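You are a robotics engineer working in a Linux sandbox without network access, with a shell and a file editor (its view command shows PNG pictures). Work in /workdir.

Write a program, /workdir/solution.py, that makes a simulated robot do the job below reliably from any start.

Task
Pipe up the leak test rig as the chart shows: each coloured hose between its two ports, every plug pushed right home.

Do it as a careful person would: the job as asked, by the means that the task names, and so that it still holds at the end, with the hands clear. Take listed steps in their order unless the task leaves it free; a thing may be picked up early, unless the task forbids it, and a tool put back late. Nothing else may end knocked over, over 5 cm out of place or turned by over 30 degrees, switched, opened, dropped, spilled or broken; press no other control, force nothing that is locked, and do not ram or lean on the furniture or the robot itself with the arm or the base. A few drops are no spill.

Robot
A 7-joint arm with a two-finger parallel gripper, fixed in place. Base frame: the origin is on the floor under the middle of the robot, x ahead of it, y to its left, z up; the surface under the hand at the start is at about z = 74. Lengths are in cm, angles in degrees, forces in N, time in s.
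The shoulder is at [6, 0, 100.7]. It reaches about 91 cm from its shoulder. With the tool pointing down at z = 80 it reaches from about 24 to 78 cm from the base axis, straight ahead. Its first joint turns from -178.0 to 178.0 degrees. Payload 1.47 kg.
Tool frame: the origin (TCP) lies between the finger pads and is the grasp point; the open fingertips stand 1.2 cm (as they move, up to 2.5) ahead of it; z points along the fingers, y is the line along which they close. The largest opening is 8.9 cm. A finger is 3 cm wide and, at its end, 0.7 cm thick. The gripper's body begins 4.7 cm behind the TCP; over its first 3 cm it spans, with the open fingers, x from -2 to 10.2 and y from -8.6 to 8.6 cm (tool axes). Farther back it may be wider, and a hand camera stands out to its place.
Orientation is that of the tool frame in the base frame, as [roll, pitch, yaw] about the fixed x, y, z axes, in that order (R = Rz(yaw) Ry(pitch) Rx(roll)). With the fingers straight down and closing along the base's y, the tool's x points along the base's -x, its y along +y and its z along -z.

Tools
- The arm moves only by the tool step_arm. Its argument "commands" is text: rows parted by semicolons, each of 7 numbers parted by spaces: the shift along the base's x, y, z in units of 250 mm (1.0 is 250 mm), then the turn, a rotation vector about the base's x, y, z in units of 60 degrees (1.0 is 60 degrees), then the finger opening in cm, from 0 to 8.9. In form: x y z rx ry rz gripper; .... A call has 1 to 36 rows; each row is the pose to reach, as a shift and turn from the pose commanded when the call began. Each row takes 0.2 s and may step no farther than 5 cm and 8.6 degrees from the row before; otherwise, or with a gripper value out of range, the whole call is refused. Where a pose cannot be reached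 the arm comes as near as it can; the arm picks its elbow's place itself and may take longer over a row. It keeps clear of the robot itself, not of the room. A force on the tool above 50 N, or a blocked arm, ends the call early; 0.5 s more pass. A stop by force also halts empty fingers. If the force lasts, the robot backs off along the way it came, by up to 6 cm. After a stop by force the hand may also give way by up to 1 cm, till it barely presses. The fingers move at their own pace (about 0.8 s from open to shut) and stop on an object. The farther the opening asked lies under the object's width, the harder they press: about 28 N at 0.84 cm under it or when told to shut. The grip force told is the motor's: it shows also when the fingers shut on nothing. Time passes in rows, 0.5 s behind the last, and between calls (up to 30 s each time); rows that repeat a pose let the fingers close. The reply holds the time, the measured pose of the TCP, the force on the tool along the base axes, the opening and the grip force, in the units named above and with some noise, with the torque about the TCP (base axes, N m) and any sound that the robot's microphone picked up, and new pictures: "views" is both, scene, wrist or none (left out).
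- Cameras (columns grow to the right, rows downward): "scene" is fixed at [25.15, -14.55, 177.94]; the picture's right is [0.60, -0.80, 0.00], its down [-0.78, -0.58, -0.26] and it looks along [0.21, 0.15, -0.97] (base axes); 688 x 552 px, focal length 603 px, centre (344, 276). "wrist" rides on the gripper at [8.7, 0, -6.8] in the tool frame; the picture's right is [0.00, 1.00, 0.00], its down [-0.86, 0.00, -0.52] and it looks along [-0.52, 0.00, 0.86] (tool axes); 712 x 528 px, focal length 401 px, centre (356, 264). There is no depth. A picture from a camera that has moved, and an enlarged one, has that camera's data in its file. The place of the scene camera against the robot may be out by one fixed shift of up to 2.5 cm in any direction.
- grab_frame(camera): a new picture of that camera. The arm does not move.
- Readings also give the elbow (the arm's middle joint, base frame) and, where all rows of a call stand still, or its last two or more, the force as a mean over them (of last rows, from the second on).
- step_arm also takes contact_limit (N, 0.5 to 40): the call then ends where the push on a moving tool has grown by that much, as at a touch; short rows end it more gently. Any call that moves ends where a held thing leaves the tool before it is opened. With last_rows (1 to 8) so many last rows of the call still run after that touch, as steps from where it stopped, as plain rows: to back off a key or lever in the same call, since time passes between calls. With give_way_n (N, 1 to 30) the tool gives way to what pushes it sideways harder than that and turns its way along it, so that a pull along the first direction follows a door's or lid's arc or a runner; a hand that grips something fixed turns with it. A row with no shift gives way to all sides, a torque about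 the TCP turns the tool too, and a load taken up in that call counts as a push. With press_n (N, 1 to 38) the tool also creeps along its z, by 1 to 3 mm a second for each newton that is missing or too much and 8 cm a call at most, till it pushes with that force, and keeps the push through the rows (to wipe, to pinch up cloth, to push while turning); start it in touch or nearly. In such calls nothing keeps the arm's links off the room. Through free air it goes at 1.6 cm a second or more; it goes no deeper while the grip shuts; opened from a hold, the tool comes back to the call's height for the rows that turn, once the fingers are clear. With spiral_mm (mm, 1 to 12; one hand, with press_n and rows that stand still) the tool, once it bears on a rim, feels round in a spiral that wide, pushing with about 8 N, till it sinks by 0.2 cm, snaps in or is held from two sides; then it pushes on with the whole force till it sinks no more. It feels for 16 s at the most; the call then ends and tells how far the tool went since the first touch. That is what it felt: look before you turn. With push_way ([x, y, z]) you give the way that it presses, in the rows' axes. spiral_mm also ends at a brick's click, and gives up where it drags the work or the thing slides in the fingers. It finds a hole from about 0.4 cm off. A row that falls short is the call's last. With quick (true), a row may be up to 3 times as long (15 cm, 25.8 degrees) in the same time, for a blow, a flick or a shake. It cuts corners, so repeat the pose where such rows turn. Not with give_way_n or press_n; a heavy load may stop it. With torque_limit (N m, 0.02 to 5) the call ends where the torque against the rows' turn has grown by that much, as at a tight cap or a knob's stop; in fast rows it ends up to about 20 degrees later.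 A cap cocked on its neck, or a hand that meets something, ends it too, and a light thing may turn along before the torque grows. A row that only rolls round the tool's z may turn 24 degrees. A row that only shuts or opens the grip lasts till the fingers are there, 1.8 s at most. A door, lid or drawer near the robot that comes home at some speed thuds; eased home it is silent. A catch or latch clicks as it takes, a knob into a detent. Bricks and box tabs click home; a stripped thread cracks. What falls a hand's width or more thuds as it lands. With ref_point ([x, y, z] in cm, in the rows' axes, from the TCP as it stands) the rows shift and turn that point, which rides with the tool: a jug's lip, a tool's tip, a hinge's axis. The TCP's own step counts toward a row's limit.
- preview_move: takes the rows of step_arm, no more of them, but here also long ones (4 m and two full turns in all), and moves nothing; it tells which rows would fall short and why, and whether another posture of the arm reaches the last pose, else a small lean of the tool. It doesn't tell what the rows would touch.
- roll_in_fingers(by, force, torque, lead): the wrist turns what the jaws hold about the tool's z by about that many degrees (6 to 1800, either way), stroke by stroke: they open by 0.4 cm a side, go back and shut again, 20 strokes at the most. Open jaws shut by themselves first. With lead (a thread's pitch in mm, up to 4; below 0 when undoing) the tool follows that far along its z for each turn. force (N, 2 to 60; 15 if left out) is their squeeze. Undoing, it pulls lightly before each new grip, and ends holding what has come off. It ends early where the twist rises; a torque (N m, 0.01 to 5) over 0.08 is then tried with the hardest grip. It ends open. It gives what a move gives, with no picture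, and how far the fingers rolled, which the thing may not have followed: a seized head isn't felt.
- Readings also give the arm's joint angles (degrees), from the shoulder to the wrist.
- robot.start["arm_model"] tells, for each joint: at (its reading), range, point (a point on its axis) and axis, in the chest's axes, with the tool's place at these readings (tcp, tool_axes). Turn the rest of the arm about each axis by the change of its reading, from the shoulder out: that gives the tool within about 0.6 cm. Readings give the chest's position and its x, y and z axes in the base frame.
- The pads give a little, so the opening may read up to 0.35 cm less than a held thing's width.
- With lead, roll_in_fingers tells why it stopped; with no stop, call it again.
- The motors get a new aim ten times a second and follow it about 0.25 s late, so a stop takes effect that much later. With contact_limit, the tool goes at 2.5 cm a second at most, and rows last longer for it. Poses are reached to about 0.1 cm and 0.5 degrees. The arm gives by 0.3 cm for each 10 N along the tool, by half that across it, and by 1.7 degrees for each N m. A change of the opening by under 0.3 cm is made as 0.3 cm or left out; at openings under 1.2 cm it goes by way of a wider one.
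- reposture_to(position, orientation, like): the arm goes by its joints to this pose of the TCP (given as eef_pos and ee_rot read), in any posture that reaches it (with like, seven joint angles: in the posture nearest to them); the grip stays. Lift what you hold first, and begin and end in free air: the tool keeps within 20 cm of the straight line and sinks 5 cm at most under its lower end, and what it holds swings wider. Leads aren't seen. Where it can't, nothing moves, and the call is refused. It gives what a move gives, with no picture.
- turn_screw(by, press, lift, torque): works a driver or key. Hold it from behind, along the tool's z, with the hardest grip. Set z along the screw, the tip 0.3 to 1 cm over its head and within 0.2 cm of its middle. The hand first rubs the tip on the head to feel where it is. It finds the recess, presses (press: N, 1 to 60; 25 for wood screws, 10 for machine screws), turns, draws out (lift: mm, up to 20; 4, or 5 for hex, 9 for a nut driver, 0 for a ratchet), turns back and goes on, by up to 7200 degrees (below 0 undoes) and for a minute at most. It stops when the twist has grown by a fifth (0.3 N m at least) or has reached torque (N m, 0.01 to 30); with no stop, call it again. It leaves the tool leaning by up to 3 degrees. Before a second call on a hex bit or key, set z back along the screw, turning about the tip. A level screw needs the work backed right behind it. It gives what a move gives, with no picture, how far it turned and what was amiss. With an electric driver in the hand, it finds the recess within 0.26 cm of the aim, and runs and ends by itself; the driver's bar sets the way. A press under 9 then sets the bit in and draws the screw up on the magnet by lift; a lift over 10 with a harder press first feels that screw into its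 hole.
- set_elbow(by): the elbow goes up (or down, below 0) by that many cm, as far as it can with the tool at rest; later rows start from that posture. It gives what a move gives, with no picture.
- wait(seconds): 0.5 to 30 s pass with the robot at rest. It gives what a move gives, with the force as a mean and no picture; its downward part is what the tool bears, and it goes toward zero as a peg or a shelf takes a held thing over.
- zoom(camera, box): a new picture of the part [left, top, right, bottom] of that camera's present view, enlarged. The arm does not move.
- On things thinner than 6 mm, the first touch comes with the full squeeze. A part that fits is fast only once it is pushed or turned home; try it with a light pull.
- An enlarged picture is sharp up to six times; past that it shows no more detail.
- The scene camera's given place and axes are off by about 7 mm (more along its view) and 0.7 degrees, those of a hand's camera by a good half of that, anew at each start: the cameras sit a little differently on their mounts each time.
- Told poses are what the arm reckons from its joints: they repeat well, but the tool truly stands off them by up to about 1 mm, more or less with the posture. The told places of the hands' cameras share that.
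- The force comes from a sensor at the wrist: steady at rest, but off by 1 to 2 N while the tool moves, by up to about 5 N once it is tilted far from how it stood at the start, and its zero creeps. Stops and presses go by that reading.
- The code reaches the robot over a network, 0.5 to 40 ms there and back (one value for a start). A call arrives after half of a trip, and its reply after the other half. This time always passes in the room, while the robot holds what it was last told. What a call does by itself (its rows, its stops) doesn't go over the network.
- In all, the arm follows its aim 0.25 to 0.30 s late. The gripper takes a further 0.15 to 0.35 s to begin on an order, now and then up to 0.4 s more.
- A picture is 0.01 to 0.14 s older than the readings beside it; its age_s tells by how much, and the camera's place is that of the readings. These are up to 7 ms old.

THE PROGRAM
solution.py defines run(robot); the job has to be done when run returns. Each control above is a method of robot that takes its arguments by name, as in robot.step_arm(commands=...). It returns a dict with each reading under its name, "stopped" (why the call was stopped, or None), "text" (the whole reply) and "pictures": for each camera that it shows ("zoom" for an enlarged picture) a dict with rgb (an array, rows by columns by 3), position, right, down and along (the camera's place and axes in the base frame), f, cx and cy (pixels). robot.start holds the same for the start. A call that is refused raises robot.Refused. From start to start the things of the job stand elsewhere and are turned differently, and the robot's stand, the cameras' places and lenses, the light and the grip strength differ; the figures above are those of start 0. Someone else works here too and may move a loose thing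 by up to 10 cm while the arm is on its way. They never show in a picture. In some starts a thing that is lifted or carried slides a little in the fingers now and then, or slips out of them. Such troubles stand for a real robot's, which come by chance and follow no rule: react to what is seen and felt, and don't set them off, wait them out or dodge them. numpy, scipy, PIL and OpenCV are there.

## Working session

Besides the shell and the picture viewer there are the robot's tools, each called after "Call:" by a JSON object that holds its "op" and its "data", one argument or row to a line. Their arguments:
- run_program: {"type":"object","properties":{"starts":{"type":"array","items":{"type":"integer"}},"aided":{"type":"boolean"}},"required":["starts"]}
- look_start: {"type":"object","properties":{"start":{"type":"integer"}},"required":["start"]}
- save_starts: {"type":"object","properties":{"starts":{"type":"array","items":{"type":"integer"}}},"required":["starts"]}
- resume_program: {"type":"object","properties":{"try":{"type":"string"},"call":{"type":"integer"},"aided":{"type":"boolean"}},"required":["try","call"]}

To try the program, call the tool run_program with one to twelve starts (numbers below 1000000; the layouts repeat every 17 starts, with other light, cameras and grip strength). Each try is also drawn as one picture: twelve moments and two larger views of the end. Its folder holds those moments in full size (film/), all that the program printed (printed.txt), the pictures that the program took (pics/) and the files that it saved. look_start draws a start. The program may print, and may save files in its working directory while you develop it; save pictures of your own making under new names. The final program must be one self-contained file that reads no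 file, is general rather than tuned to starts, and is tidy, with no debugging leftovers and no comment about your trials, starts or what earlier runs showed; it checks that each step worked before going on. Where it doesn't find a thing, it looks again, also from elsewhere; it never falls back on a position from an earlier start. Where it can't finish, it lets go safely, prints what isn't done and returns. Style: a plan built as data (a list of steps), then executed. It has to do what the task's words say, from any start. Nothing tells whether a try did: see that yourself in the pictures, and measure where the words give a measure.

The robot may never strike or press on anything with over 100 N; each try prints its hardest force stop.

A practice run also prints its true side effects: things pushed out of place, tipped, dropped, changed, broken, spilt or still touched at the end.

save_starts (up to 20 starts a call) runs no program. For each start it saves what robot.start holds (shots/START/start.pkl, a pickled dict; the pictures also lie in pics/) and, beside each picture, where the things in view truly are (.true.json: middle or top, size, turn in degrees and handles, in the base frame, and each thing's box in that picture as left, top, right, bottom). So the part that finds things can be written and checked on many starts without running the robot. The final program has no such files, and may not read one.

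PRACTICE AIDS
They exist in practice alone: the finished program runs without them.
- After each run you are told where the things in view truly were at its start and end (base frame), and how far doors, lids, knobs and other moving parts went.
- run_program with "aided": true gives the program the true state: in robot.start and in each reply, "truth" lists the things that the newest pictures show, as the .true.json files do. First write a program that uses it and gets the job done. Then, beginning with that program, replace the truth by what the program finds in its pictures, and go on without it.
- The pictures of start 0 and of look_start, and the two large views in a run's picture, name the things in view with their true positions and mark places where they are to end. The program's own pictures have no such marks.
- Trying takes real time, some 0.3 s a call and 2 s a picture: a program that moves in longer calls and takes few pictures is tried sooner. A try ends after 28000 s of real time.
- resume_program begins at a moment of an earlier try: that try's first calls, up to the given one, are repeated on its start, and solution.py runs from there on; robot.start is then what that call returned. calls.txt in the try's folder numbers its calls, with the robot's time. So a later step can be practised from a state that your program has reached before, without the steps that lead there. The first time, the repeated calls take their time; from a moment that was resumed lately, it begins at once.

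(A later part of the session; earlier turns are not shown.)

View /workdir/my/wrists.png

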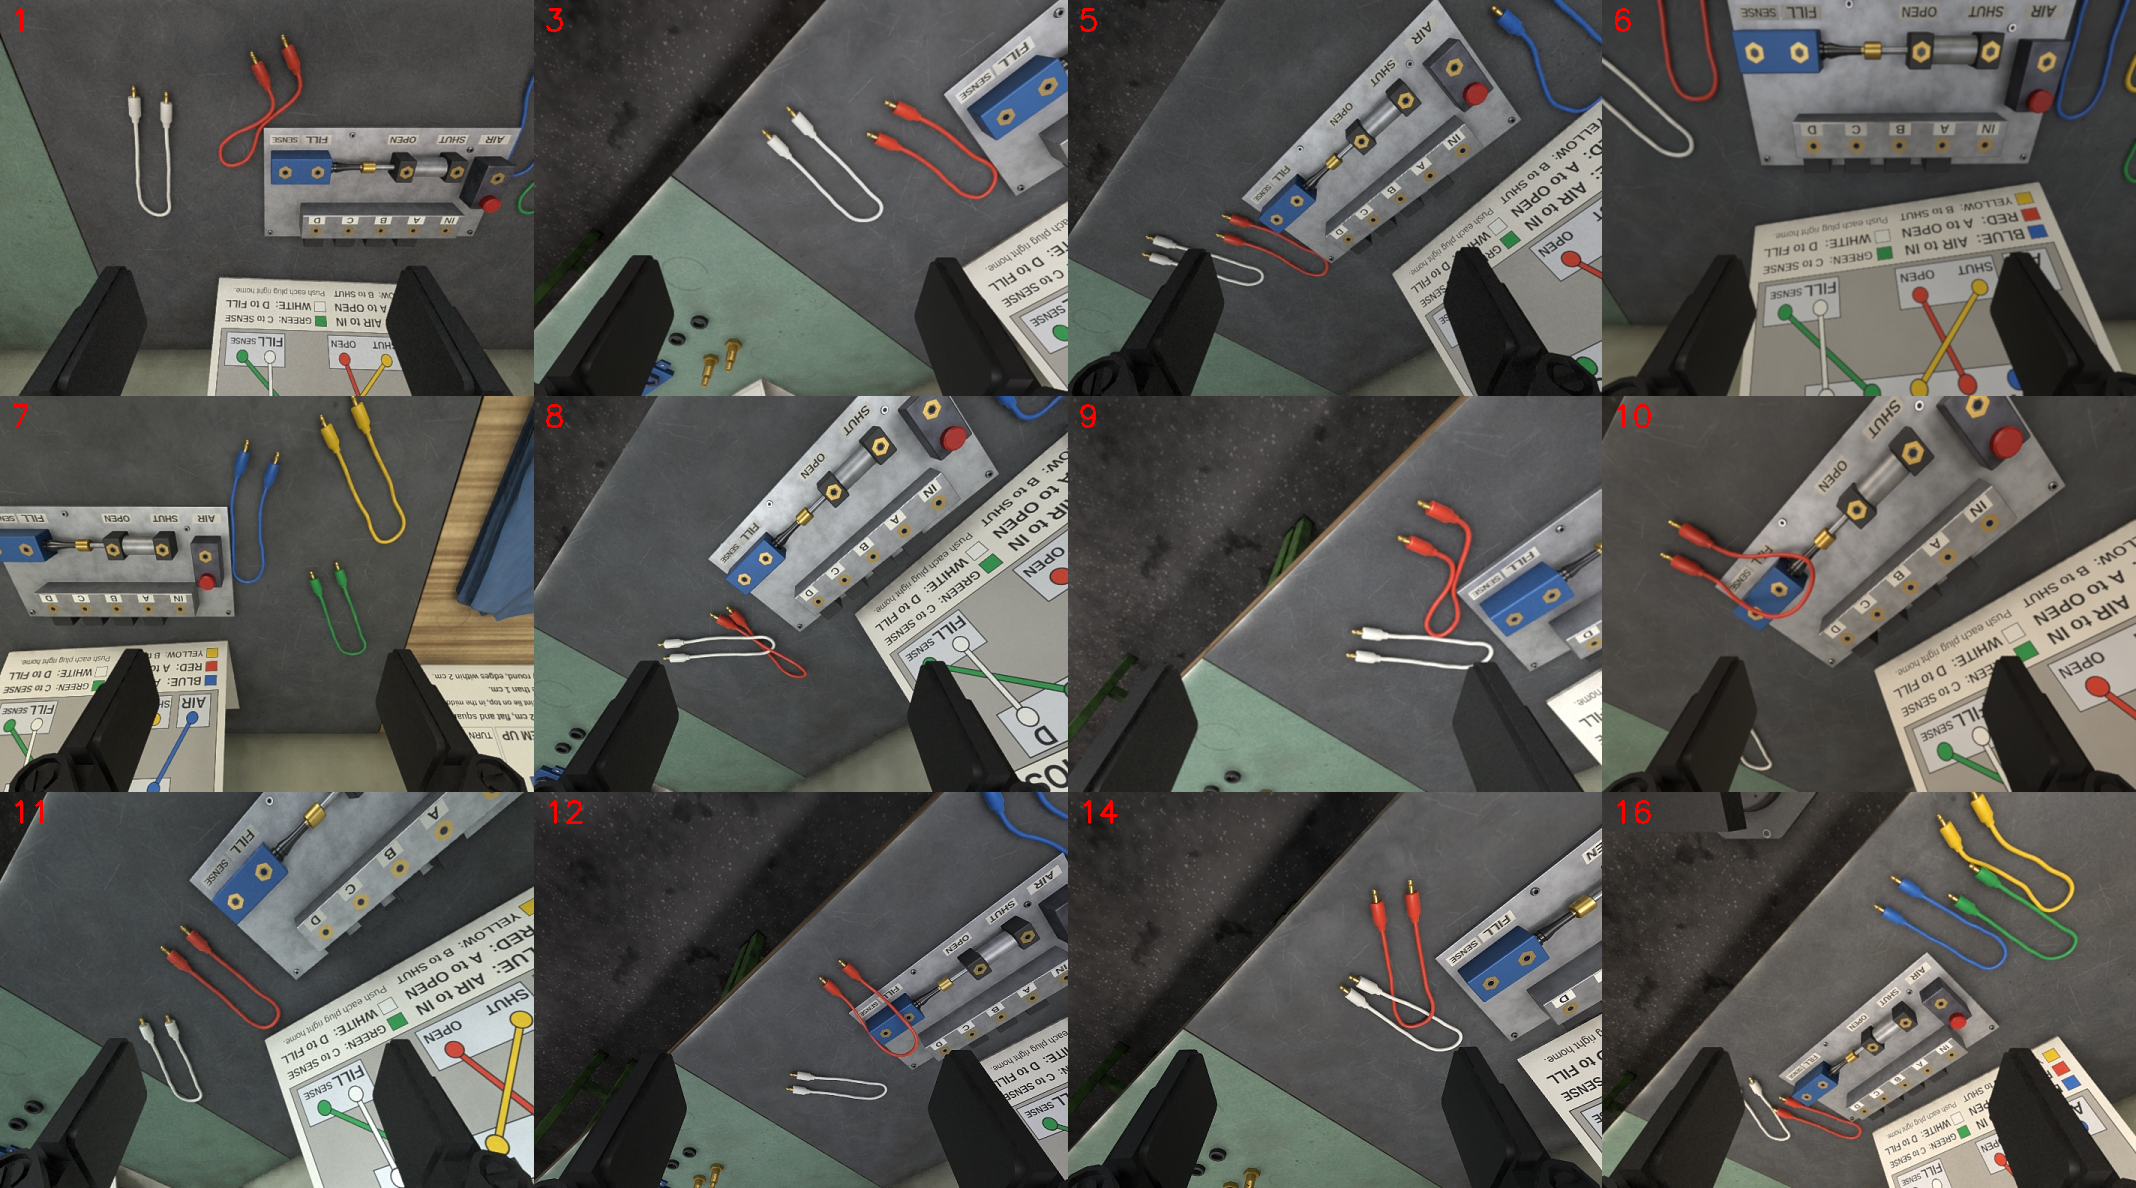

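```bash
cd /workdir; cat > dev.py <<'EOF'
import numpy as np, pickle, time
from scipy.spatial.transform import Rotation as Rot
Z=np.array([0,0,1.])
def unit(v): v=np.asarray(v,float); return v/np.linalg.norm(v)
def pose_of(r): return np.array(r['eef_pos'],float), Rot.from_euler('xyz',r['ee_rot'],degrees=True).as_matrix()
def hdir(deg): return np.array([np.cos(np.radians(deg)),np.sin(np.radians(deg)),0.])
def frame(x_az,tilt=0.):
    """tool x points (horizontally) toward azimuth x_az; tilt>0 swings tool z toward that azimuth (camera rises)"""
    h=hdir(x_az); a=np.radians(tilt)
    z=-Z*np.cos(a)+h*np.sin(a); x=Z*np.sin(a)+h*np.cos(a)
    return np.column_stack([x,np.cross(z,x),z])
class Arm:
    def __init__(s,robot):
        s.robot=robot; s.r=robot.start; s.grip=min(8.9,s.r['opening']); s.log=[]
    @property
    def p(s): return pose_of(s.r)[0]
    @property
    def R(s): return pose_of(s.r)[1]
    def rows(s,p,R,grip,step=4.5,turn=8.):
        d=np.asarray(p,float)-s.p; w=Rot.from_matrix(R@s.R.T).as_rotvec(degrees=True)
        n=int(max(1,np.ceil(np.linalg.norm(d)/step),np.ceil(np.linalg.norm(w)/turn)))
        return [np.r_[d*k/n/25,w*k/n/60,grip] for k in range(1,n+1)]
    def send(s,rows,**kw):
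        txt='; '.join(' '.join(f'{v:.5f}' for v in r) for r in rows)
        s.r=s.robot.step_arm(commands=txt,**kw); return s.r
    def go(s,p=None,R=None,grip=None,step=4.5,turn=8.,hold=0,**kw):
        p=s.p if p is None else np.asarray(p,float); R=s.R if R is None else R
        if grip is not None: s.grip=grip
        while True:
            rows=s.rows(p,R,s.grip,step,turn); rows+= [rows[-1]]*hold
            s.send(rows[:36],**kw)
            if len(rows)<=36 or s.r['stopped']: break
        e=np.linalg.norm(s.p-p); ea=np.degrees(Rot.from_matrix(R@s.R.T).magnitude())
        if s.r['stopped'] or e>0.3 or ea>1.5: print('  go: off',round(e,2),round(ea,1),s.r['stopped'],s.r['joint angles'])
        return s.r
    def fingers(s,g,n=1):
        s.grip=g; return s.send([np.r_[0,0,0,0,0,0,g]]*n)
    def keep(s,tag,r,key):
        pic=dict(r['pictures'][key]); pic['tag']=tag; pic['p'],pic['R']=pose_of(s.r); pic['opening']=s.r['opening']; pic['q']=s.r['joint angles']
        pic['truth']=r.get('truth'); s.log.append(pic); return pic
    def pic(s,cam,tag=''): return s.keep(tag,s.robot.grab_frame(camera=cam),cam)
    def zoom(s,cam,box,tag=''): return s.keep(tag,s.robot.zoom(camera=cam,box=[int(round(b)) for b in box]),'zoom')
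    def zoom_at(s,cam,ref,X,k,tag=''):
        u,v=project(ref,X); h,w=ref['rgb'].shape[:2]
        u=np.clip(u,w/2/k,w-w/2/k); v=np.clip(v,h/2/k,h-h/2/k)
        return s.zoom(cam,[u-w/2/k,v-h/2/k,u+w/2/k,v+h/2/k],tag)
    def save(s,name='log.pkl'): pickle.dump(s.log,open(name,'wb'))
def project(c,X):
    d=np.asarray(X,float)-c['position']
    z=d@c['along']; return np.stack([c['cx']+c['f']*(d@c['right'])/z,c['cy']+c['f']*(d@c['down'])/z],-1)
def ray(c,uv):
    uv=np.asarray(uv,float); return np.asarray(c['along'])+((uv[...,0:1]-c['cx'])*np.asarray(c['right'])+(uv[...,1:2]-c['cy'])*np.asarray(c['down']))/c['f']
def on_plane(c,uv,z):
    d=ray(c,uv); return c['position']+d*((z-c['position'][2])/d[...,2:3])
CAM=np.array([8.7,0,-6.8]); LOOK=unit([-0.52,0,0.86])
def view_pose(X,az,dist,tilt=31.):
    R=frame(az,tilt); return np.asarray(X,float)-R@(LOOK*dist+CAM),R
EOF
cat > solution.py <<'EOF'
import sys,os,time
sys.path.insert(0,'/workdir')
print(os.getcwd(), os.listdir('.'))
from dev import *
def run(robot):
    a=Arm(robot); t=time.time()
    C=np.array([47.,0.,77.])
    sc=robot.start['pictures']['scene']
    for az,dist,tilt in [(180,30,31),(180,30,5),(130,30,15),(230,30,15),(180,30,-10)]:
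        p,R=view_pose(C,az,dist,tilt); r=a.go(p,R,hold=1); print(r['text']); print(time.time()-t)
        w=a.pic('wrist','rig'); print(time.time()-t)
    r=robot.zoom(camera='wrist',box=[200,150,400,300]); print(r['text'],r.keys(),{k:(v if k!='rgb' else v.shape) for k,v in r['pictures']['zoom'].items()})
    r=robot.zoom(camera='wrist',box=[200,150,300,400]); print(r['text'],r.keys(),{k:(v if k!='rgb' else v.shape) for k,v in r['pictures']['zoom'].items()})
    r=robot.grab_frame(camera='wrist'); print(r['text'],r.keys())
    print(robot.preview_move(commands='2 0 0 0 0 0 8'))
    a.save()
EOF
```

```text
(no output)
```

Call:
{"op": "run_program", "data": {
  "starts": [6],
  "aided": true
}}

```text
start 6: the program ran to its end; ended at 12 s after 14 calls; force stops 0; side effects: none; picture: runs/003_start6/film.png
truly, at the start (base frame, cm): blue air hose middle [40.9, 14.4, 74.3]; blue hose plug middle [30.2, 15.9, 74.7], turned -87.0 degrees; blue hose plug middle [30.4, 11.7, 74.7], turned -87.0 degrees; red air hose middle [39.0, -30.6, 74.3]; red hose plug middle [28.9, -26.9, 74.7], turned -98.0 degrees; red hose plug middle [28.2, -31.1, 74.7], turned -98.0 degrees; yellow air hose middle [37.8, 22.4, 74.3]; yellow hose plug middle [27.3, 25.0, 74.7], turned -92.0 degrees; yellow hose plug middle [27.2, 20.8, 74.7], turned -92.0 degrees; green air hose middle [50.3, 27.3, 74.3]; green hose plug middle [39.9, 30.2, 74.7], turned -95.0 degrees; green hose plug middle [39.6, 26.0, 74.7], turned -95.0 degrees; white air hose middle [47.1, -39.5, 74.3]; white hose plug middle [37.3, -43.9, 74.7], turned -54.0 degrees; white hose plug middle [39.8, -47.3, 74.7], turned -54.0 degrees; hose chart middle [70.9, -5.8, 87.3], turned -80.0 degrees
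truly, at the end (base frame, cm): blue air hose middle [40.9, 14.4, 74.3]; blue hose plug middle [30.2, 15.9, 74.7], turned -87.0 degrees; blue hose plug middle [30.4, 11.7, 74.7], turned -87.0 degrees; red air hose middle [39.0, -30.6, 74.3]; red hose plug middle [28.9, -26.9, 74.7], turned -98.0 degrees; red hose plug middle [28.2, -31.1, 74.7], turned -98.0 degrees; yellow air hose middle [37.8, 22.4, 74.3]; yellow hose plug middle [27.3, 25.0, 74.7], turned -92.0 degrees; yellow hose plug middle [27.2, 20.8, 74.7], turned -92.0 degrees; green air hose middle [50.3, 27.3, 74.3]; green hose plug middle [39.9, 30.2, 74.7], turned -95.0 degrees; green hose plug middle [39.6, 26.0, 74.7], turned -95.0 degrees; white air hose middle [47.1, -39.5, 74.3]; white hose plug middle [37.3, -43.9, 74.7], turned -54.0 degrees; white hose plug middle [39.8, -47.3, 74.7], turned -54.0 degrees; hose chart middle [70.9, -5.8, 87.3], turned -80.0 degrees
ture reaches the last pose from here; it does with the tool turned by [0.0, -30.0, 0.0] degrees about the base axes)', 'truth': [{'name': 'blue air hose', 'centre': [40.9, 14.4, 74.3], 'corners': [[47.9, 16.4, 74.3], [32.4, 16.0, 74.7], [32.6, 11.8, 74.7], [48.1, 13.3, 74.3]], 'top_z': 74.7}, {'name': 'blue hose plug', 'centre': [30.2, 15.9, 74.7], 'size': [1.5, 1.5, 4.8], 'yaw': -87.0, 'tilt': 90, 'foot_top_z': [74.0, 75.5]}, {'name': 'blue hose plug', 'centre': [30.4, 11.7, 74.7], 'size': [1.5, 1.5, 4.8], 'yaw': -87.0, 'tilt': 90, 'foot_top_z': [74.0, 75.5]}, {'name': 'red air hose', 'centre': [39.0, -30.6, 74.3], 'corners': [[31.0, -27.3, 74.7], [30.4, -31.4, 74.7], [45.7, -33.0, 74.3], [45.7, -29.8, 74.3]], 'top_z': 74.7}, {'name': 'red hose plug', 'centre': [28.9, -26.9, 74.7], 'size': [1.5, 1.5, 4.8], 'yaw': -98.0, 'tilt': 90, 'foot_top_z':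 [74.0, 75.5]}, {'name': 'red hose plug', 'centre': [28.2, -31.1, 74.7], 'size': [1.5, 1.5, 4.8], 'yaw': -98.0, 'tilt': 90, 'foot_top_z': [74.0, 75.5]}, {'name': 'yellow air hose', 'centre': [37.8, 22.4, 74.3], 'corners': [[29.5, 24.9, 74.7], [29.4, 20.7, 74.7], [45.0, 20.5, 74.3], [44.8, 23.5, 74.3]], 'top_z': 74.7}, {'name': 'yellow hose plug', 'centre': [27.3, 25.0, 74.7], 'size': [1.5, 1.5, 4.8], 'yaw': -92.0, 'tilt': 90, 'foot_top_z': [74.0, 75.5]}, {'name': 'yellow hose plug', 'centre': [27.2, 20.8, 74.7], 'size': [1.5, 1.5, 4.8], 'yaw': -92.0, 'tilt': 90, 'foot_top_z': [74.0, 75.5]}, {'name': 'green air hose', 'centre': [50.3, 27.3, 74.3], 'corners': [[42.1, 30.0, 74.7], [41.8, 25.8, 74.7], [56.9, 25.5, 74.3], [57.2, 28.8, 74.3]], 'top_z': 74.7}, {'name': 'green hose plug', 'centre': [39.9, 30.2, 74.7], 'size': [1.5, 1.5, 4.8], 'yaw': -95.0, 'tilt': 90, 'foot_top_z': [74.0, 75.5]}, {'name': 'green hose plug', 'centre': [39.6, 26.0, 74.7], 'size': [1.5, 1.5, 4.8], 'yaw': -95.0, 'tilt': 90, 'foot_top_z': [74.0, 75.5]}, {'name': 'white air hose', 'centre': [47.1, -39.5, 74.3], 'corners': [[51.5, -33.8, 74.3], [39.1, -42.6, 74.7], [41.6, -46.0, 74.7], [53.3, -36.6, 74.3]], 'top_z': 74.7}, {'name': 'white hose plug', 'centre': [37.3, -43.9, 74.7], 'size': [1.5, 1.5, 4.8], 'yaw': -54.0, 'tilt': 90, 'foot_top_z': [74.0, 75.5]}, {'name': 'white hose plug', 'centre': [39.8, -47.3, 74.7], 'size': [1.5, 1.5, 4.8], 'yaw': -54.0, 'tilt': 90, 'foot_top_z': [74.0, 75.5]}, {'name': 'hose chart', 'centre': [70.9, -5.8, 87.3], 'size': [42.0, 19.3, 26.5], 'yaw': -80.0, 'tilt': 0, 'foot_top_z': [74.0, 100.5]}], 'pictures': {}}
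```

```bash
cd /workdir; ls -R runs/003_start6; cut -c1-700 runs/003_start6/printed.txt | head -120 | grep -v "^chest\|^elbow\|^moment\|^grip_f\|^opening"; cat runs/003_start6/calls.txt | cut -c1-200
```

```text
runs/003_start6:
calls.txt
film
film.png
log.pkl
pics
printed.txt
solution.py

runs/003_start6/film:
00_0s.png
01_0s.png
02_7s.png
03_7s.png
04_7s.png
05_7s.png
06_12s.png
07_12s.png
08_12s.png
09_12s.png
10_12s.png
11_12s.png

runs/003_start6/pics:
000_scene.json
000_scene.png
000_wrist.json
000_wrist.png
002_wrist.json
002_wrist.png
004_wrist.json
004_wrist.png
007_wrist.json
007_wrist.png
009_wrist.json
009_wrist.png
012_wrist.json
012_wrist.png
013_zoom.json
013_zoom.png
014_zoom.json
014_zoom.png
015_wrist.json
015_wrist.png
/workdir/runs/003_start6 ['.link', 'solution.py', 'printed.txt', 'pics']
clock: 2.9
eef_pos: [50.86, 0.01, 96.65]
ee_rot: [-179.9, -30.9, -180.0]
wrist_force: [0.4, 0.2, 0.2]
joint angles: [-128.2, -59.5, 91.2, 83.0, 41.7, 118.4, 143.6]
joints allow a turn about the tool's z of: [50.0, -350.0]
1.4247550964355469
2.524219036102295
clock: 4.5
eef_pos: [41.8, -0.03, 96.41]
ee_rot: [179.7, -4.9, 180.0]
wrist_force: [0.3, -0.1, 0.2]
joint angles: [-89.2, -63.6, 63.2, 129.4, 49.9, 95.3, 134.3]
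joints allow a turn about the tool's z of: [60.0, -350.0]
3.617220640182495
4.455663442611694
clock: 6.6
eef_pos: [45.96, 1.29, 97.05]
ee_rot: [-179.6, -15.2, 129.9]
wrist_force: [-0.1, 0.2, 0.3]
joint angles: [-113.7, -77.3, 63.8, 113.5, 65.2, 123.1, 175.4]
joints allow a turn about the tool's z of: [0.0, -360.0]
5.525083303451538
6.632354021072388
clock: 10.0
eef_pos: [45.94, -1.27, 96.93]
ee_rot: [179.5, -14.9, -129.7]
wrist_force: [0.0, 0.3, 0.2]
joint angles: [-99.4, -70.7, 69.2, 116.9, 48.1, 98.2, 85.7]
joints allow a turn about the tool's z of: [100.0, -310.0]
8.791106224060059
9.920315742492676
clock: 12.1
eef_pos: [36.96, -0.01, 94.39]
ee_rot: [-179.8, 10.0, 179.8]
wrist_force: [-0.1, 0.1, 0.1]
joint angles: [-81.7, -89.2, 53.4, 150.6, 65.2, 100.6, 124.8]
joints allow a turn about the tool's z of: [60.0, -120.0]
11.300007581710815
12.332070112228394
3.52 times; it has an f, cx and cy of its own dict_keys(['stopped', 'text', '3.52 times; it has an f, cx and cy of its own', 'truth', 'pictures']) {'position': array([2.720e+01, 2.000e-02, 9.964e+01]), 'right': array([ 0.0043,  1.    , -0.004 ]), 'down': array([ 7.546e-01, -7.000e-04,  6.561e-01]), 'along': array([ 0.6561, -0.0059, -0.7546]), 'f': 1410.7, 'cx': 553.1, 'cy': 401.3, 'age_s': 0.028, 'rgb': (528, 712, 3)}
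2.11 times; it has an f, cx and cy of its own dict_keys(['stopped', 'text', '2.11 times; it has an f, cx and cy of its own', 'truth', 'pictures']) {'position': array([2.720e+01, 2.000e-02, 9.964e+01]), 'right': array([ 0.0041,  1.    , -0.0039]), 'down': array([ 7.547e-01, -6.000e-04,  6.560e-01]), 'along': array([ 0.656 , -0.0057, -0.7547]), 'f': 846.4, 'cx': 579.9, 'cy': 240.8, 'age_s': 0.025, 'rgb': (528, 712, 3)}
taken dict_keys(['stopped', 'text', 'taken', 'truth', 'pictures'])
{'stopped': None, 'text': 'would fall short: row 1 (row 1: the arm is stretched; short by 6.7 cm and 0.0 degrees; no clear posture reaches the last pose from here; it does with the tool turned by [0.0, -30.0, 0.0] degrees about the base axes)', 'would fall short': 'row 1 (row 1: the arm is stretched; short by 6.7 cm and 0.0 degrees; no clear posture reaches the last pose from here; it does with the tool turned by [0.0, -30.0, 0.0] degrees about the base axes)', 'truth': [{'name': 'blue air hose', 'centre': [40.9, 14.4, 74.3], 'corners': [[47.9, 16.4, 74.3], [32.4, 16.0, 74.7], [32.6, 11.8, 74.7], [48.1, 13.3, 74.3]], 'top_z': 74.7}, {'name': 'blue hose plug', 'centre': [30.2, 15.9, 74.7], 's
1 2.9 s step_arm
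2 2.9 s grab_frame
3 4.5 s step_arm
4 4.5 s grab_frame
5 6.6 s step_arm
6 6.7 s grab_frame
7 10.0 s step_arm
8 10.0 s grab_frame
9 12.1 s step_arm
10 12.2 s grab_frame
11 12.2 s zoom
12 12.2 s zoom
13 12.2 s grab_frame
14 12.3 s preview_move
```

View /workdir/runs/003_start6/pics/004_wrist.png

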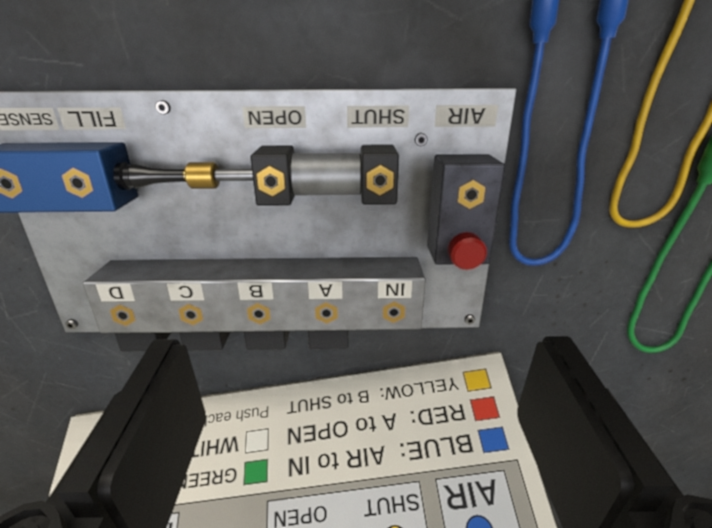

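View /workdir/runs/003_start6/pics/013_zoom.png

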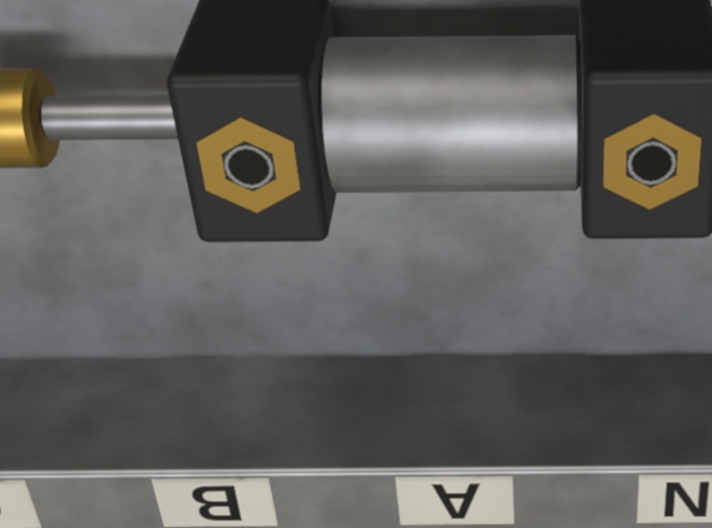

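View /workdir/runs/003_start6/film.png

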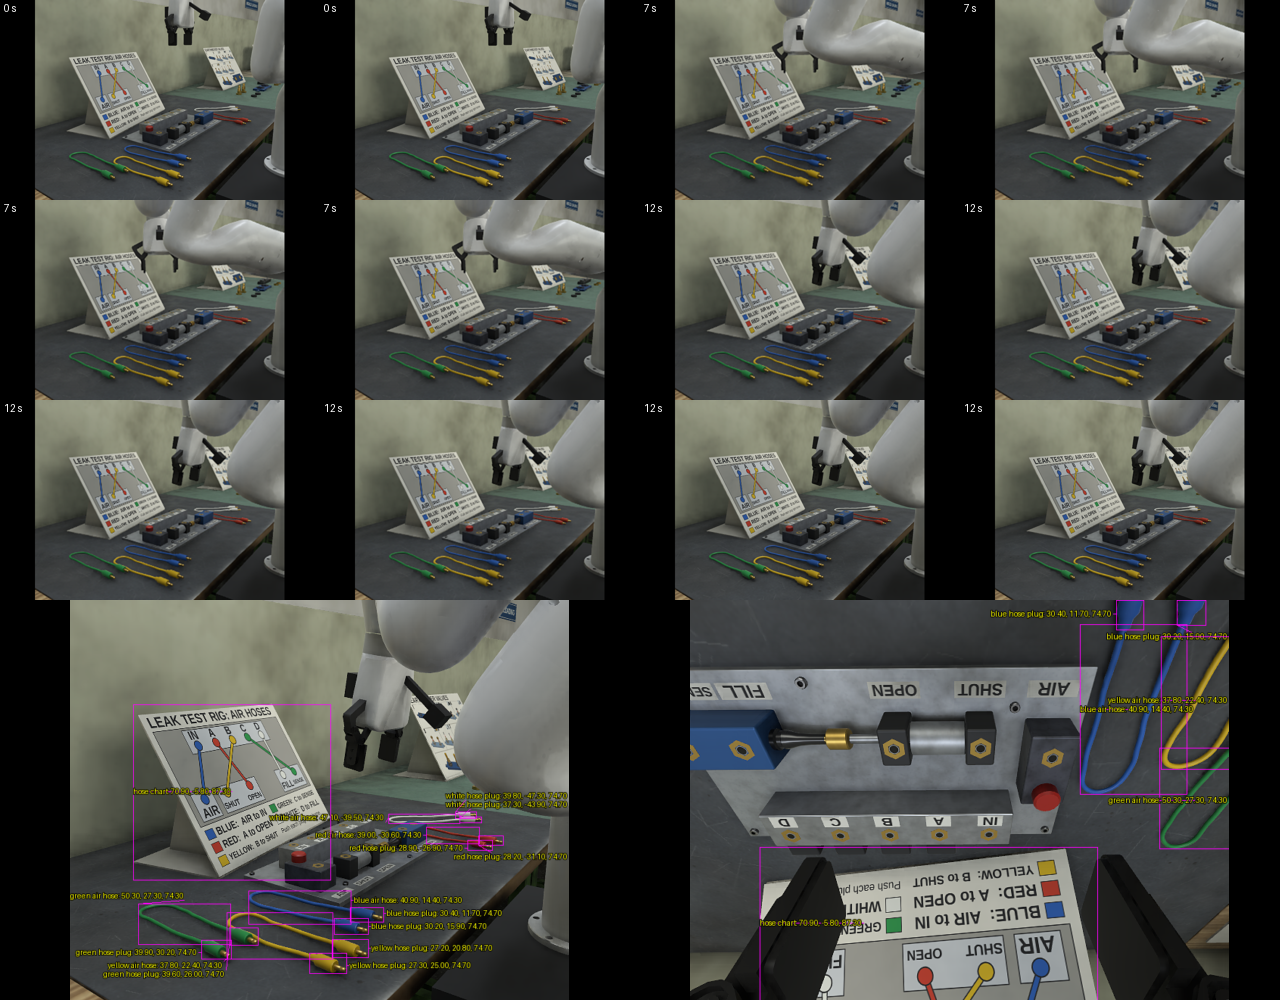

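```bash
cd /workdir; cat > ba0.py <<'EOF'
import pickle,cv2,numpy as np
from dev import *
from scipy.optimize import least_squares
L=pickle.load(open('runs/003_start6/log.pkl','rb'))
def rings(rgb):
    f=rgb.astype(np.float32); r,g,b=f[...,0],f[...,1],f[...,2]
    m=((r-b>35)&(g-b>20)&(r>g)&(r-g<0.45*r)).astype(np.uint8)
    cs,h=cv2.findContours(m,cv2.RETR_CCOMP,cv2.CHAIN_APPROX_NONE); out=[]
    for c,hh in zip(cs,h[0]):
        if hh[3]<0 and hh[2]>=0 and cv2.contourArea(c)>100:
            M=cv2.moments(c); out.append((M['m10']/M['m00'],M['m01']/M['m00'],M['m00']))
    return np.array(out)
obs=[]
for i,c in enumerate(L):
    R=c['R']; print('cam in tool',np.round(R.T@(c['position']-c['p']),2),np.round(R.T@c['along'],4),np.round(R.T@c['right'],4))
    o=rings(c['rgb']); P=on_plane(c,o[:,:2],77.7)
    print(np.round(P[:,:2],1).tolist())
    for uv,p in zip(o,P): obs.append((i,uv[:2],p))
cl=[]
for i,uv,p in obs:
    for k in cl:
        if np.linalg.norm(k[0][2]-p)<1.8: k.append((i,uv,p)); break
    else: cl.append([(i,uv,p)])
cl=[k for k in cl if len(k)>=3]; print([len(k) for k in cl])
def cam(c,x):
    A=np.column_stack([c['right'],c['down'],c['along']]); A2=A@Rot.from_rotvec(x[3:6]).as_matrix()
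    return dict(c,position=c['position']+A@x[:3],right=A2[:,0],down=A2[:,1],along=A2[:,2],f=c['f']*(1+x[6]))
def res(x):
    o=[]
    for j,k in enumerate(cl):
        for i,uv,p in k: o+=list(project(cam(L[i],x),x[7+3*j:10+3*j])-uv)
    return np.r_[o,x[6]*1e4]
x0=np.r_[np.zeros(7),np.concatenate([k[0][2] for k in cl])]
s=least_squares(res,x0); print(s.x[:3],np.degrees(s.x[3:6]),s.x[6],np.sqrt(np.mean(s.fun**2)))
P=s.x[7:].reshape(-1,3); print(np.round(P[np.lexsort((P[:,1],P[:,0]>48))],2))
EOF
python3 ba0.py
```

```text
cam in tool [ 8.74 -0.04 -6.78] [-5.153e-01 -1.000e-04  8.570e-01] [-4.e-04  1.e+00 -1.e-04]
[[50.4, -12.8], [50.4, -18.1], [50.3, -2.3], [50.3, -7.6], [50.3, 2.9], [41.1, 7.8], [40.3, -23.2], [40.2, -18.5], [40.1, 1.6], [40.1, -5.7]]
cam in tool [ 8.71 -0.04 -6.86] [-5.157e-01 -6.000e-04  8.568e-01] [-7.e-04  1.e+00  5.e-04]
[[51.0, -18.2], [50.9, -12.9], [50.8, -7.6], [50.8, -2.3], [50.8, 2.9], [41.4, 7.8], [40.5, -18.5], [40.4, 1.6], [40.4, -5.7]]
cam in tool [ 8.68 -0.07 -6.79] [-0.5163 -0.002   0.8564] [-5.0000e-04  1.0001e+00  1.9000e-03]
[[50.7, -18.1], [50.7, -12.8], [50.6, -7.6], [50.6, -2.3], [50.5, 2.9], [40.4, -5.6], [40.3, 1.6], [41.3, 7.8]]
cam in tool [ 8.73  0.05 -6.8 ] [-5.159e-01  4.000e-04  8.566e-01] [-4.000e-04  9.999e-01 -8.000e-04]
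[[50.5, 2.9], [41.3, 7.6], [50.6, -2.3], [40.3, 1.5], [50.6, -7.6], [50.7, -12.8], [40.4, -5.7], [50.7, -18.1]]
cam in tool [ 8.7  -0.03 -6.86] [-5.151e-01 -6.000e-04  8.571e-01] [-2.e-04  1.e+00  6.e-04]
[[51.3, -12.9], [51.3, -18.2], [51.1, -2.3], [51.2, -7.6], [51.1, 2.9], [41.5, 7.8], [40.7, -18.5], [40.6, -5.6], [40.5, 1.6]]
[5, 5, 5, 5, 5, 5, 3, 5, 5]
[-0.1834413   0.1999058   2.12457953] [-0.07523221  0.37639732  0.33734017] 1.206145541415079e-08 0.11777603426496026
[[ 40.99 -16.73  78.19]
 [ 40.96  -5.15  78.19]
 [ 40.95   1.45  78.18]
 [ 41.88   7.1   78.18]
 [ 50.2  -16.23  78.58]
 [ 50.2  -11.53  78.56]
 [ 50.19  -6.82  78.56]
 [ 50.19  -2.12  78.55]
 [ 50.19   2.59  78.54]]
```

```bash
cd /workdir; cat >> dev.py <<'EOF'
class Kin:
    def __init__(s,start):
        m=start['arm_model']; s.at=np.array(m['at']); s.lim=np.array(m['range']); s.pt=np.array(m['point'])
        s.ax=np.array([unit(a) for a in m['axis']]); s.tcp=np.array(m['tcp']); s.R0=Rot.from_matrix(np.array(m['tool_axes']).T).as_matrix()
        s.o=np.array(start['chest position'])
    def fk(s,q):
        R=np.eye(3); t=np.zeros(3); P=[];A=[]
        for d,p,a in zip(np.radians(q-s.at),s.pt,s.ax):
            P.append(R@p+t+s.o); A.append(R@a)
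            K=np.array([[0,-a[2],a[1]],[a[2],0,-a[0]],[-a[1],a[0],0]]); E=np.eye(3)+np.sin(d)*K+(1-np.cos(d))*K@K
            t=t+R@(p-E@p); R=R@E
        return R@s.tcp+t+s.o,R@s.R0,np.array(P),np.array(A)
    def ik(s,p,R,q0,margin=6,n=60):
        q=np.array(q0,float)
        for i in range(n):
            x,Rq,P,A=s.fk(q)
            e=np.r_[p-x,20*Rot.from_matrix(R@Rq.T).as_rotvec()]
            J=np.vstack([np.cross(A,x-P).T,20*A.T]); Jp=J.T@np.linalg.inv(J@J.T+1.0*np.eye(6))
            pull=np.zeros(7); pull[2]=-0.3*np.radians(q[2])*(i<n-15)
            dq=np.degrees(Jp@e+pull-Jp@(J@pull)); dq*=min(1,20/max(1e-9,np.abs(dq).max()))
            q=np.clip(q+dq,s.lim[:,0]+margin,s.lim[:,1]-margin)
            if np.abs(dq).max()<0.02: break
        return q,np.linalg.norm(e)
    def best(s,p,R):
        az=np.degrees(np.arctan2(p[1],p[0]-6)); out=[]
        for q5,q6 in ((0,70),(0,-30),(80,60),(-80,60)):
          for q7 in (-110,0,110):
            q,e=s.ik(p,R,[az,10,0,100,q5,q6,q7])
            if e<0.2: out.append((abs(q[2])+0.3*abs(q[4])+0.2*abs(q[6]),q))
        return min(out,key=lambda o:o[0])[1] if out else None
def euler(R): return Rot.from_matrix(R).as_euler('xyz',degrees=True).tolist()
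def repost(a,K,p,R):
    q=K.best(np.asarray(p,float),R); a.r=a.robot.reposture_to(position=list(map(float,p)),orientation=euler(R),like=q.tolist())
    print('repost',np.round(q),a.r['joint angles'],a.r['clock'],a.r['stopped']); return a.r
def plugs(r,col): return [t for t in r['truth'] if t['name']==col+' hose plug']
def pdir(t): return hdir(t['yaw']-90)
EOF
cat > solution.py <<'EOF'
import sys,os,time
sys.path.insert(0,'/workdir')
from dev import *
def run(robot):
    a=Arm(robot); K=Kin(robot.start); t=time.time()
    sc=robot.start['pictures']['scene']; print({k:v for k,v in sc.items() if k!='rgb'})
    X=np.array([38.,20.,90.]); to=sc['position']-X; az=np.degrees(np.arctan2(to[1],to[0]))
    repost(a,K,X+[0,0,8],frame(az-90)); a.go(X)
    a.zoom_at('scene',sc,X+[0,0,8],1.3,'side')
    for g in (8.9,3,1.5,0):
        a.fingers(g,2); print(a.r['opening']); a.zoom_at('scene',sc,X+[0,0,2],3,f'side{g}')
    a.go(R=frame(az-180))
    for g in (0,1.5,3,8.9):
        a.fingers(g,2); print(a.r['opening']); a.zoom_at('scene',sc,X+[0,0,3],2,f'front{g}')
        a.pic('wrist',f'w{g}')
    pl=plugs(robot.start,'yellow')[0]; c=np.array(pl['centre']); d=pdir(pl)
    R=frame(pl['yaw']+90)
    a.go(c+[0,0,12],R,grip=3.2,hold=1); w=a.pic('wrist','above'); a.zoom_at('wrist',w,c,3,'plug')
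    a.go(c+[0,0,2.0],step=2,hold=1); a.pic('wrist','atplug'); a.zoom_at('scene',sc,c,4,'atplug')
    a.fingers(0,2); print(a.r['text']); a.pic('wrist','held'); a.zoom_at('scene',sc,c,4,'held')
    for h in (8,16,24,32):
        a.go(c+[0,0,h],step=2,hold=2); print(h,a.r['wrist_force'],a.r['opening']); a.pic('scene',f'lift{h}')
    a.pic('wrist','lifted')
    print(time.time()-t)
    a.save()
EOF
cat > sheet.py <<'EOF'
import sys,pickle,cv2,numpy as np
def sheet(ims,out,cols=4,w=500):
    T=[]
    for im,tag in ims:
        h=int(w*0.78); s=min(w/im.shape[1],h/im.shape[0]); x=cv2.resize(im,None,fx=s,fy=s,interpolation=cv2.INTER_AREA)
        t=np.zeros((h,w,3),np.uint8); t[:x.shape[0],:x.shape[1]]=x[:h,:w]; cv2.putText(t,str(tag),(5,20),0,0.6,(0,255,255),2); T.append(t)
    while len(T)%cols: T.append(np.zeros_like(T[0]))
    cv2.imwrite(out,np.vstack([np.hstack(T[i:i+cols]) for i in range(0,len(T),cols)]))
if __name__=='__main__':
    L=pickle.load(open(sys.argv[1]+'/log.pkl','rb')); idx=eval(sys.argv[2]) if len(sys.argv)>2 and sys.argv[2]!='all' else range(len(L))
    cols=int(sys.argv[3]) if len(sys.argv)>3 else 4; w=int(sys.argv[4]) if len(sys.argv)>4 else 450
    sheet([(L[i]['rgb'][...,::-1].copy(),f"{i} {L[i]['tag']}") for i in idx],'my/sheet.png',cols,w)
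EOF
```

```text
(no output)
```

Call:
{"op": "run_program", "data": {
  "starts": [6],
  "aided": true
}}

```text
start 6: the program ran to its end; ended at 32 s after 42 calls; force stops 0; side effects: yellow hose a is still touched; picture: runs/004_start6/film.png
truly, at the start (base frame, cm): blue air hose middle [40.9, 14.4, 74.3]; blue hose plug middle [30.2, 15.9, 74.7], turned -87.0 degrees; blue hose plug middle [30.4, 11.7, 74.7], turned -87.0 degrees; red air hose middle [39.0, -30.6, 74.3]; red hose plug middle [28.9, -26.9, 74.7], turned -98.0 degrees; red hose plug middle [28.2, -31.1, 74.7], turned -98.0 degrees; yellow air hose middle [37.8, 22.4, 74.3]; yellow hose plug middle [27.3, 25.0, 74.7], turned -92.0 degrees; yellow hose plug middle [27.2, 20.8, 74.7], turned -92.0 degrees; green air hose middle [50.3, 27.3, 74.3]; green hose plug middle [39.9, 30.2, 74.7], turned -95.0 degrees; green hose plug middle [39.6, 26.0, 74.7], turned -95.0 degrees; white air hose middle [47.1, -39.5, 74.3]; white hose plug middle [37.3, -43.9, 74.7], turned -54.0 degrees; white hose plug middle [39.8, -47.3, 74.7], turned -54.0 degrees; hose chart middle [70.9, -5.8, 87.3], turned -80.0 degrees
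truly, at the end (base frame, cm): blue air hose middle [40.9, 14.4, 74.3]; blue hose plug middle [30.2, 15.9, 74.7], turned -87.0 degrees; blue hose plug middle [30.4, 11.7, 74.7], turned -87.0 degrees; red air hose middle [39.0, -30.6, 74.3]; red hose plug middle [28.9, -26.9, 74.7], turned -98.0 degrees; red hose plug middle [28.2, -31.1, 74.7], turned -98.0 degrees; yellow air hose middle [37.2, 25.2, 93.0]; yellow hose plug middle [27.3, 25.0, 104.8], turned -92.0 degrees; yellow hose plug middle [36.4, 20.8, 76.4], turned 41.0 degrees; green air hose middle [50.3, 27.3, 74.3]; green hose plug middle [39.9, 30.2, 74.7], turned -95.0 degrees; green hose plug middle [39.6, 26.0, 74.7], turned -95.0 degrees; white air hose middle [47.1, -39.5, 74.3]; white hose plug middle [37.3, -43.9, 74.7], turned -54.0 degrees; white hose plug middle [39.8, -47.3, 74.7], turned -54.0 degrees
{'position': array([ -3.02,  66.22, 105.23]), 'right': array([-0.7999, -0.6001,  0.    ]), 'down': array([-0.1394,  0.1858, -0.9726]), 'along': array([ 0.5837, -0.778 , -0.2323]), 'f': 719.6, 'cx': 344.0, 'cy': 276.0, 'age_s': 0.025}
repost [ 32. -18.   0. 133.   0.  65. -10.] [30.0, -18.2, 2.0, 133.3, 0.4, 64.9, -9.8] 4.1 None
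8.87
3.04
1.51
0.0
0.0
1.48
2.99
8.87
clock: 24.8
eef_pos: [27.33, 25.0, 76.67]
ee_rot: [-180.0, 0.1, -2.1]
wrist_force: [0.0, 0.3, -0.1]
mean force: [0.12, 0.33, -0.13]
moment: [-0.05, 0.0, 0.01]
opening: 1.48
grip_force: 27.7
joint angles: [33.2, -0.4, 16.3, 157.9, 0.5, 22.5, 51.2]
elbow: [9.2, 3.9, 130.0]
joints allow a turn about the tool's z of: [120.0, -220.0]
chest position: [-0.02, -0.01, 100.69]
chest axes: [[1.0, 0.0, 0.0], [0.0, 1.0, 0.0], [0.0, 0.0, 1.0]]
8 [0.0, 0.3, -0.7] 1.48
16 [0.0, 0.2, -0.6] 1.48
24 [0.2, 0.3, -0.2] 1.48
32 [0.0, 0.7, -0.7] 1.48
43.63485050201416
```

```bash
cd /workdir; python3 sheet.py runs/004_start6 "[0,1,2,3,4,5,7,11,6,8,10,12]" 4 480; cp my/sheet.png my/s1.png; python3 sheet.py runs/004_start6 "range(13,24)" 4 480
```

```text
(no output)
```

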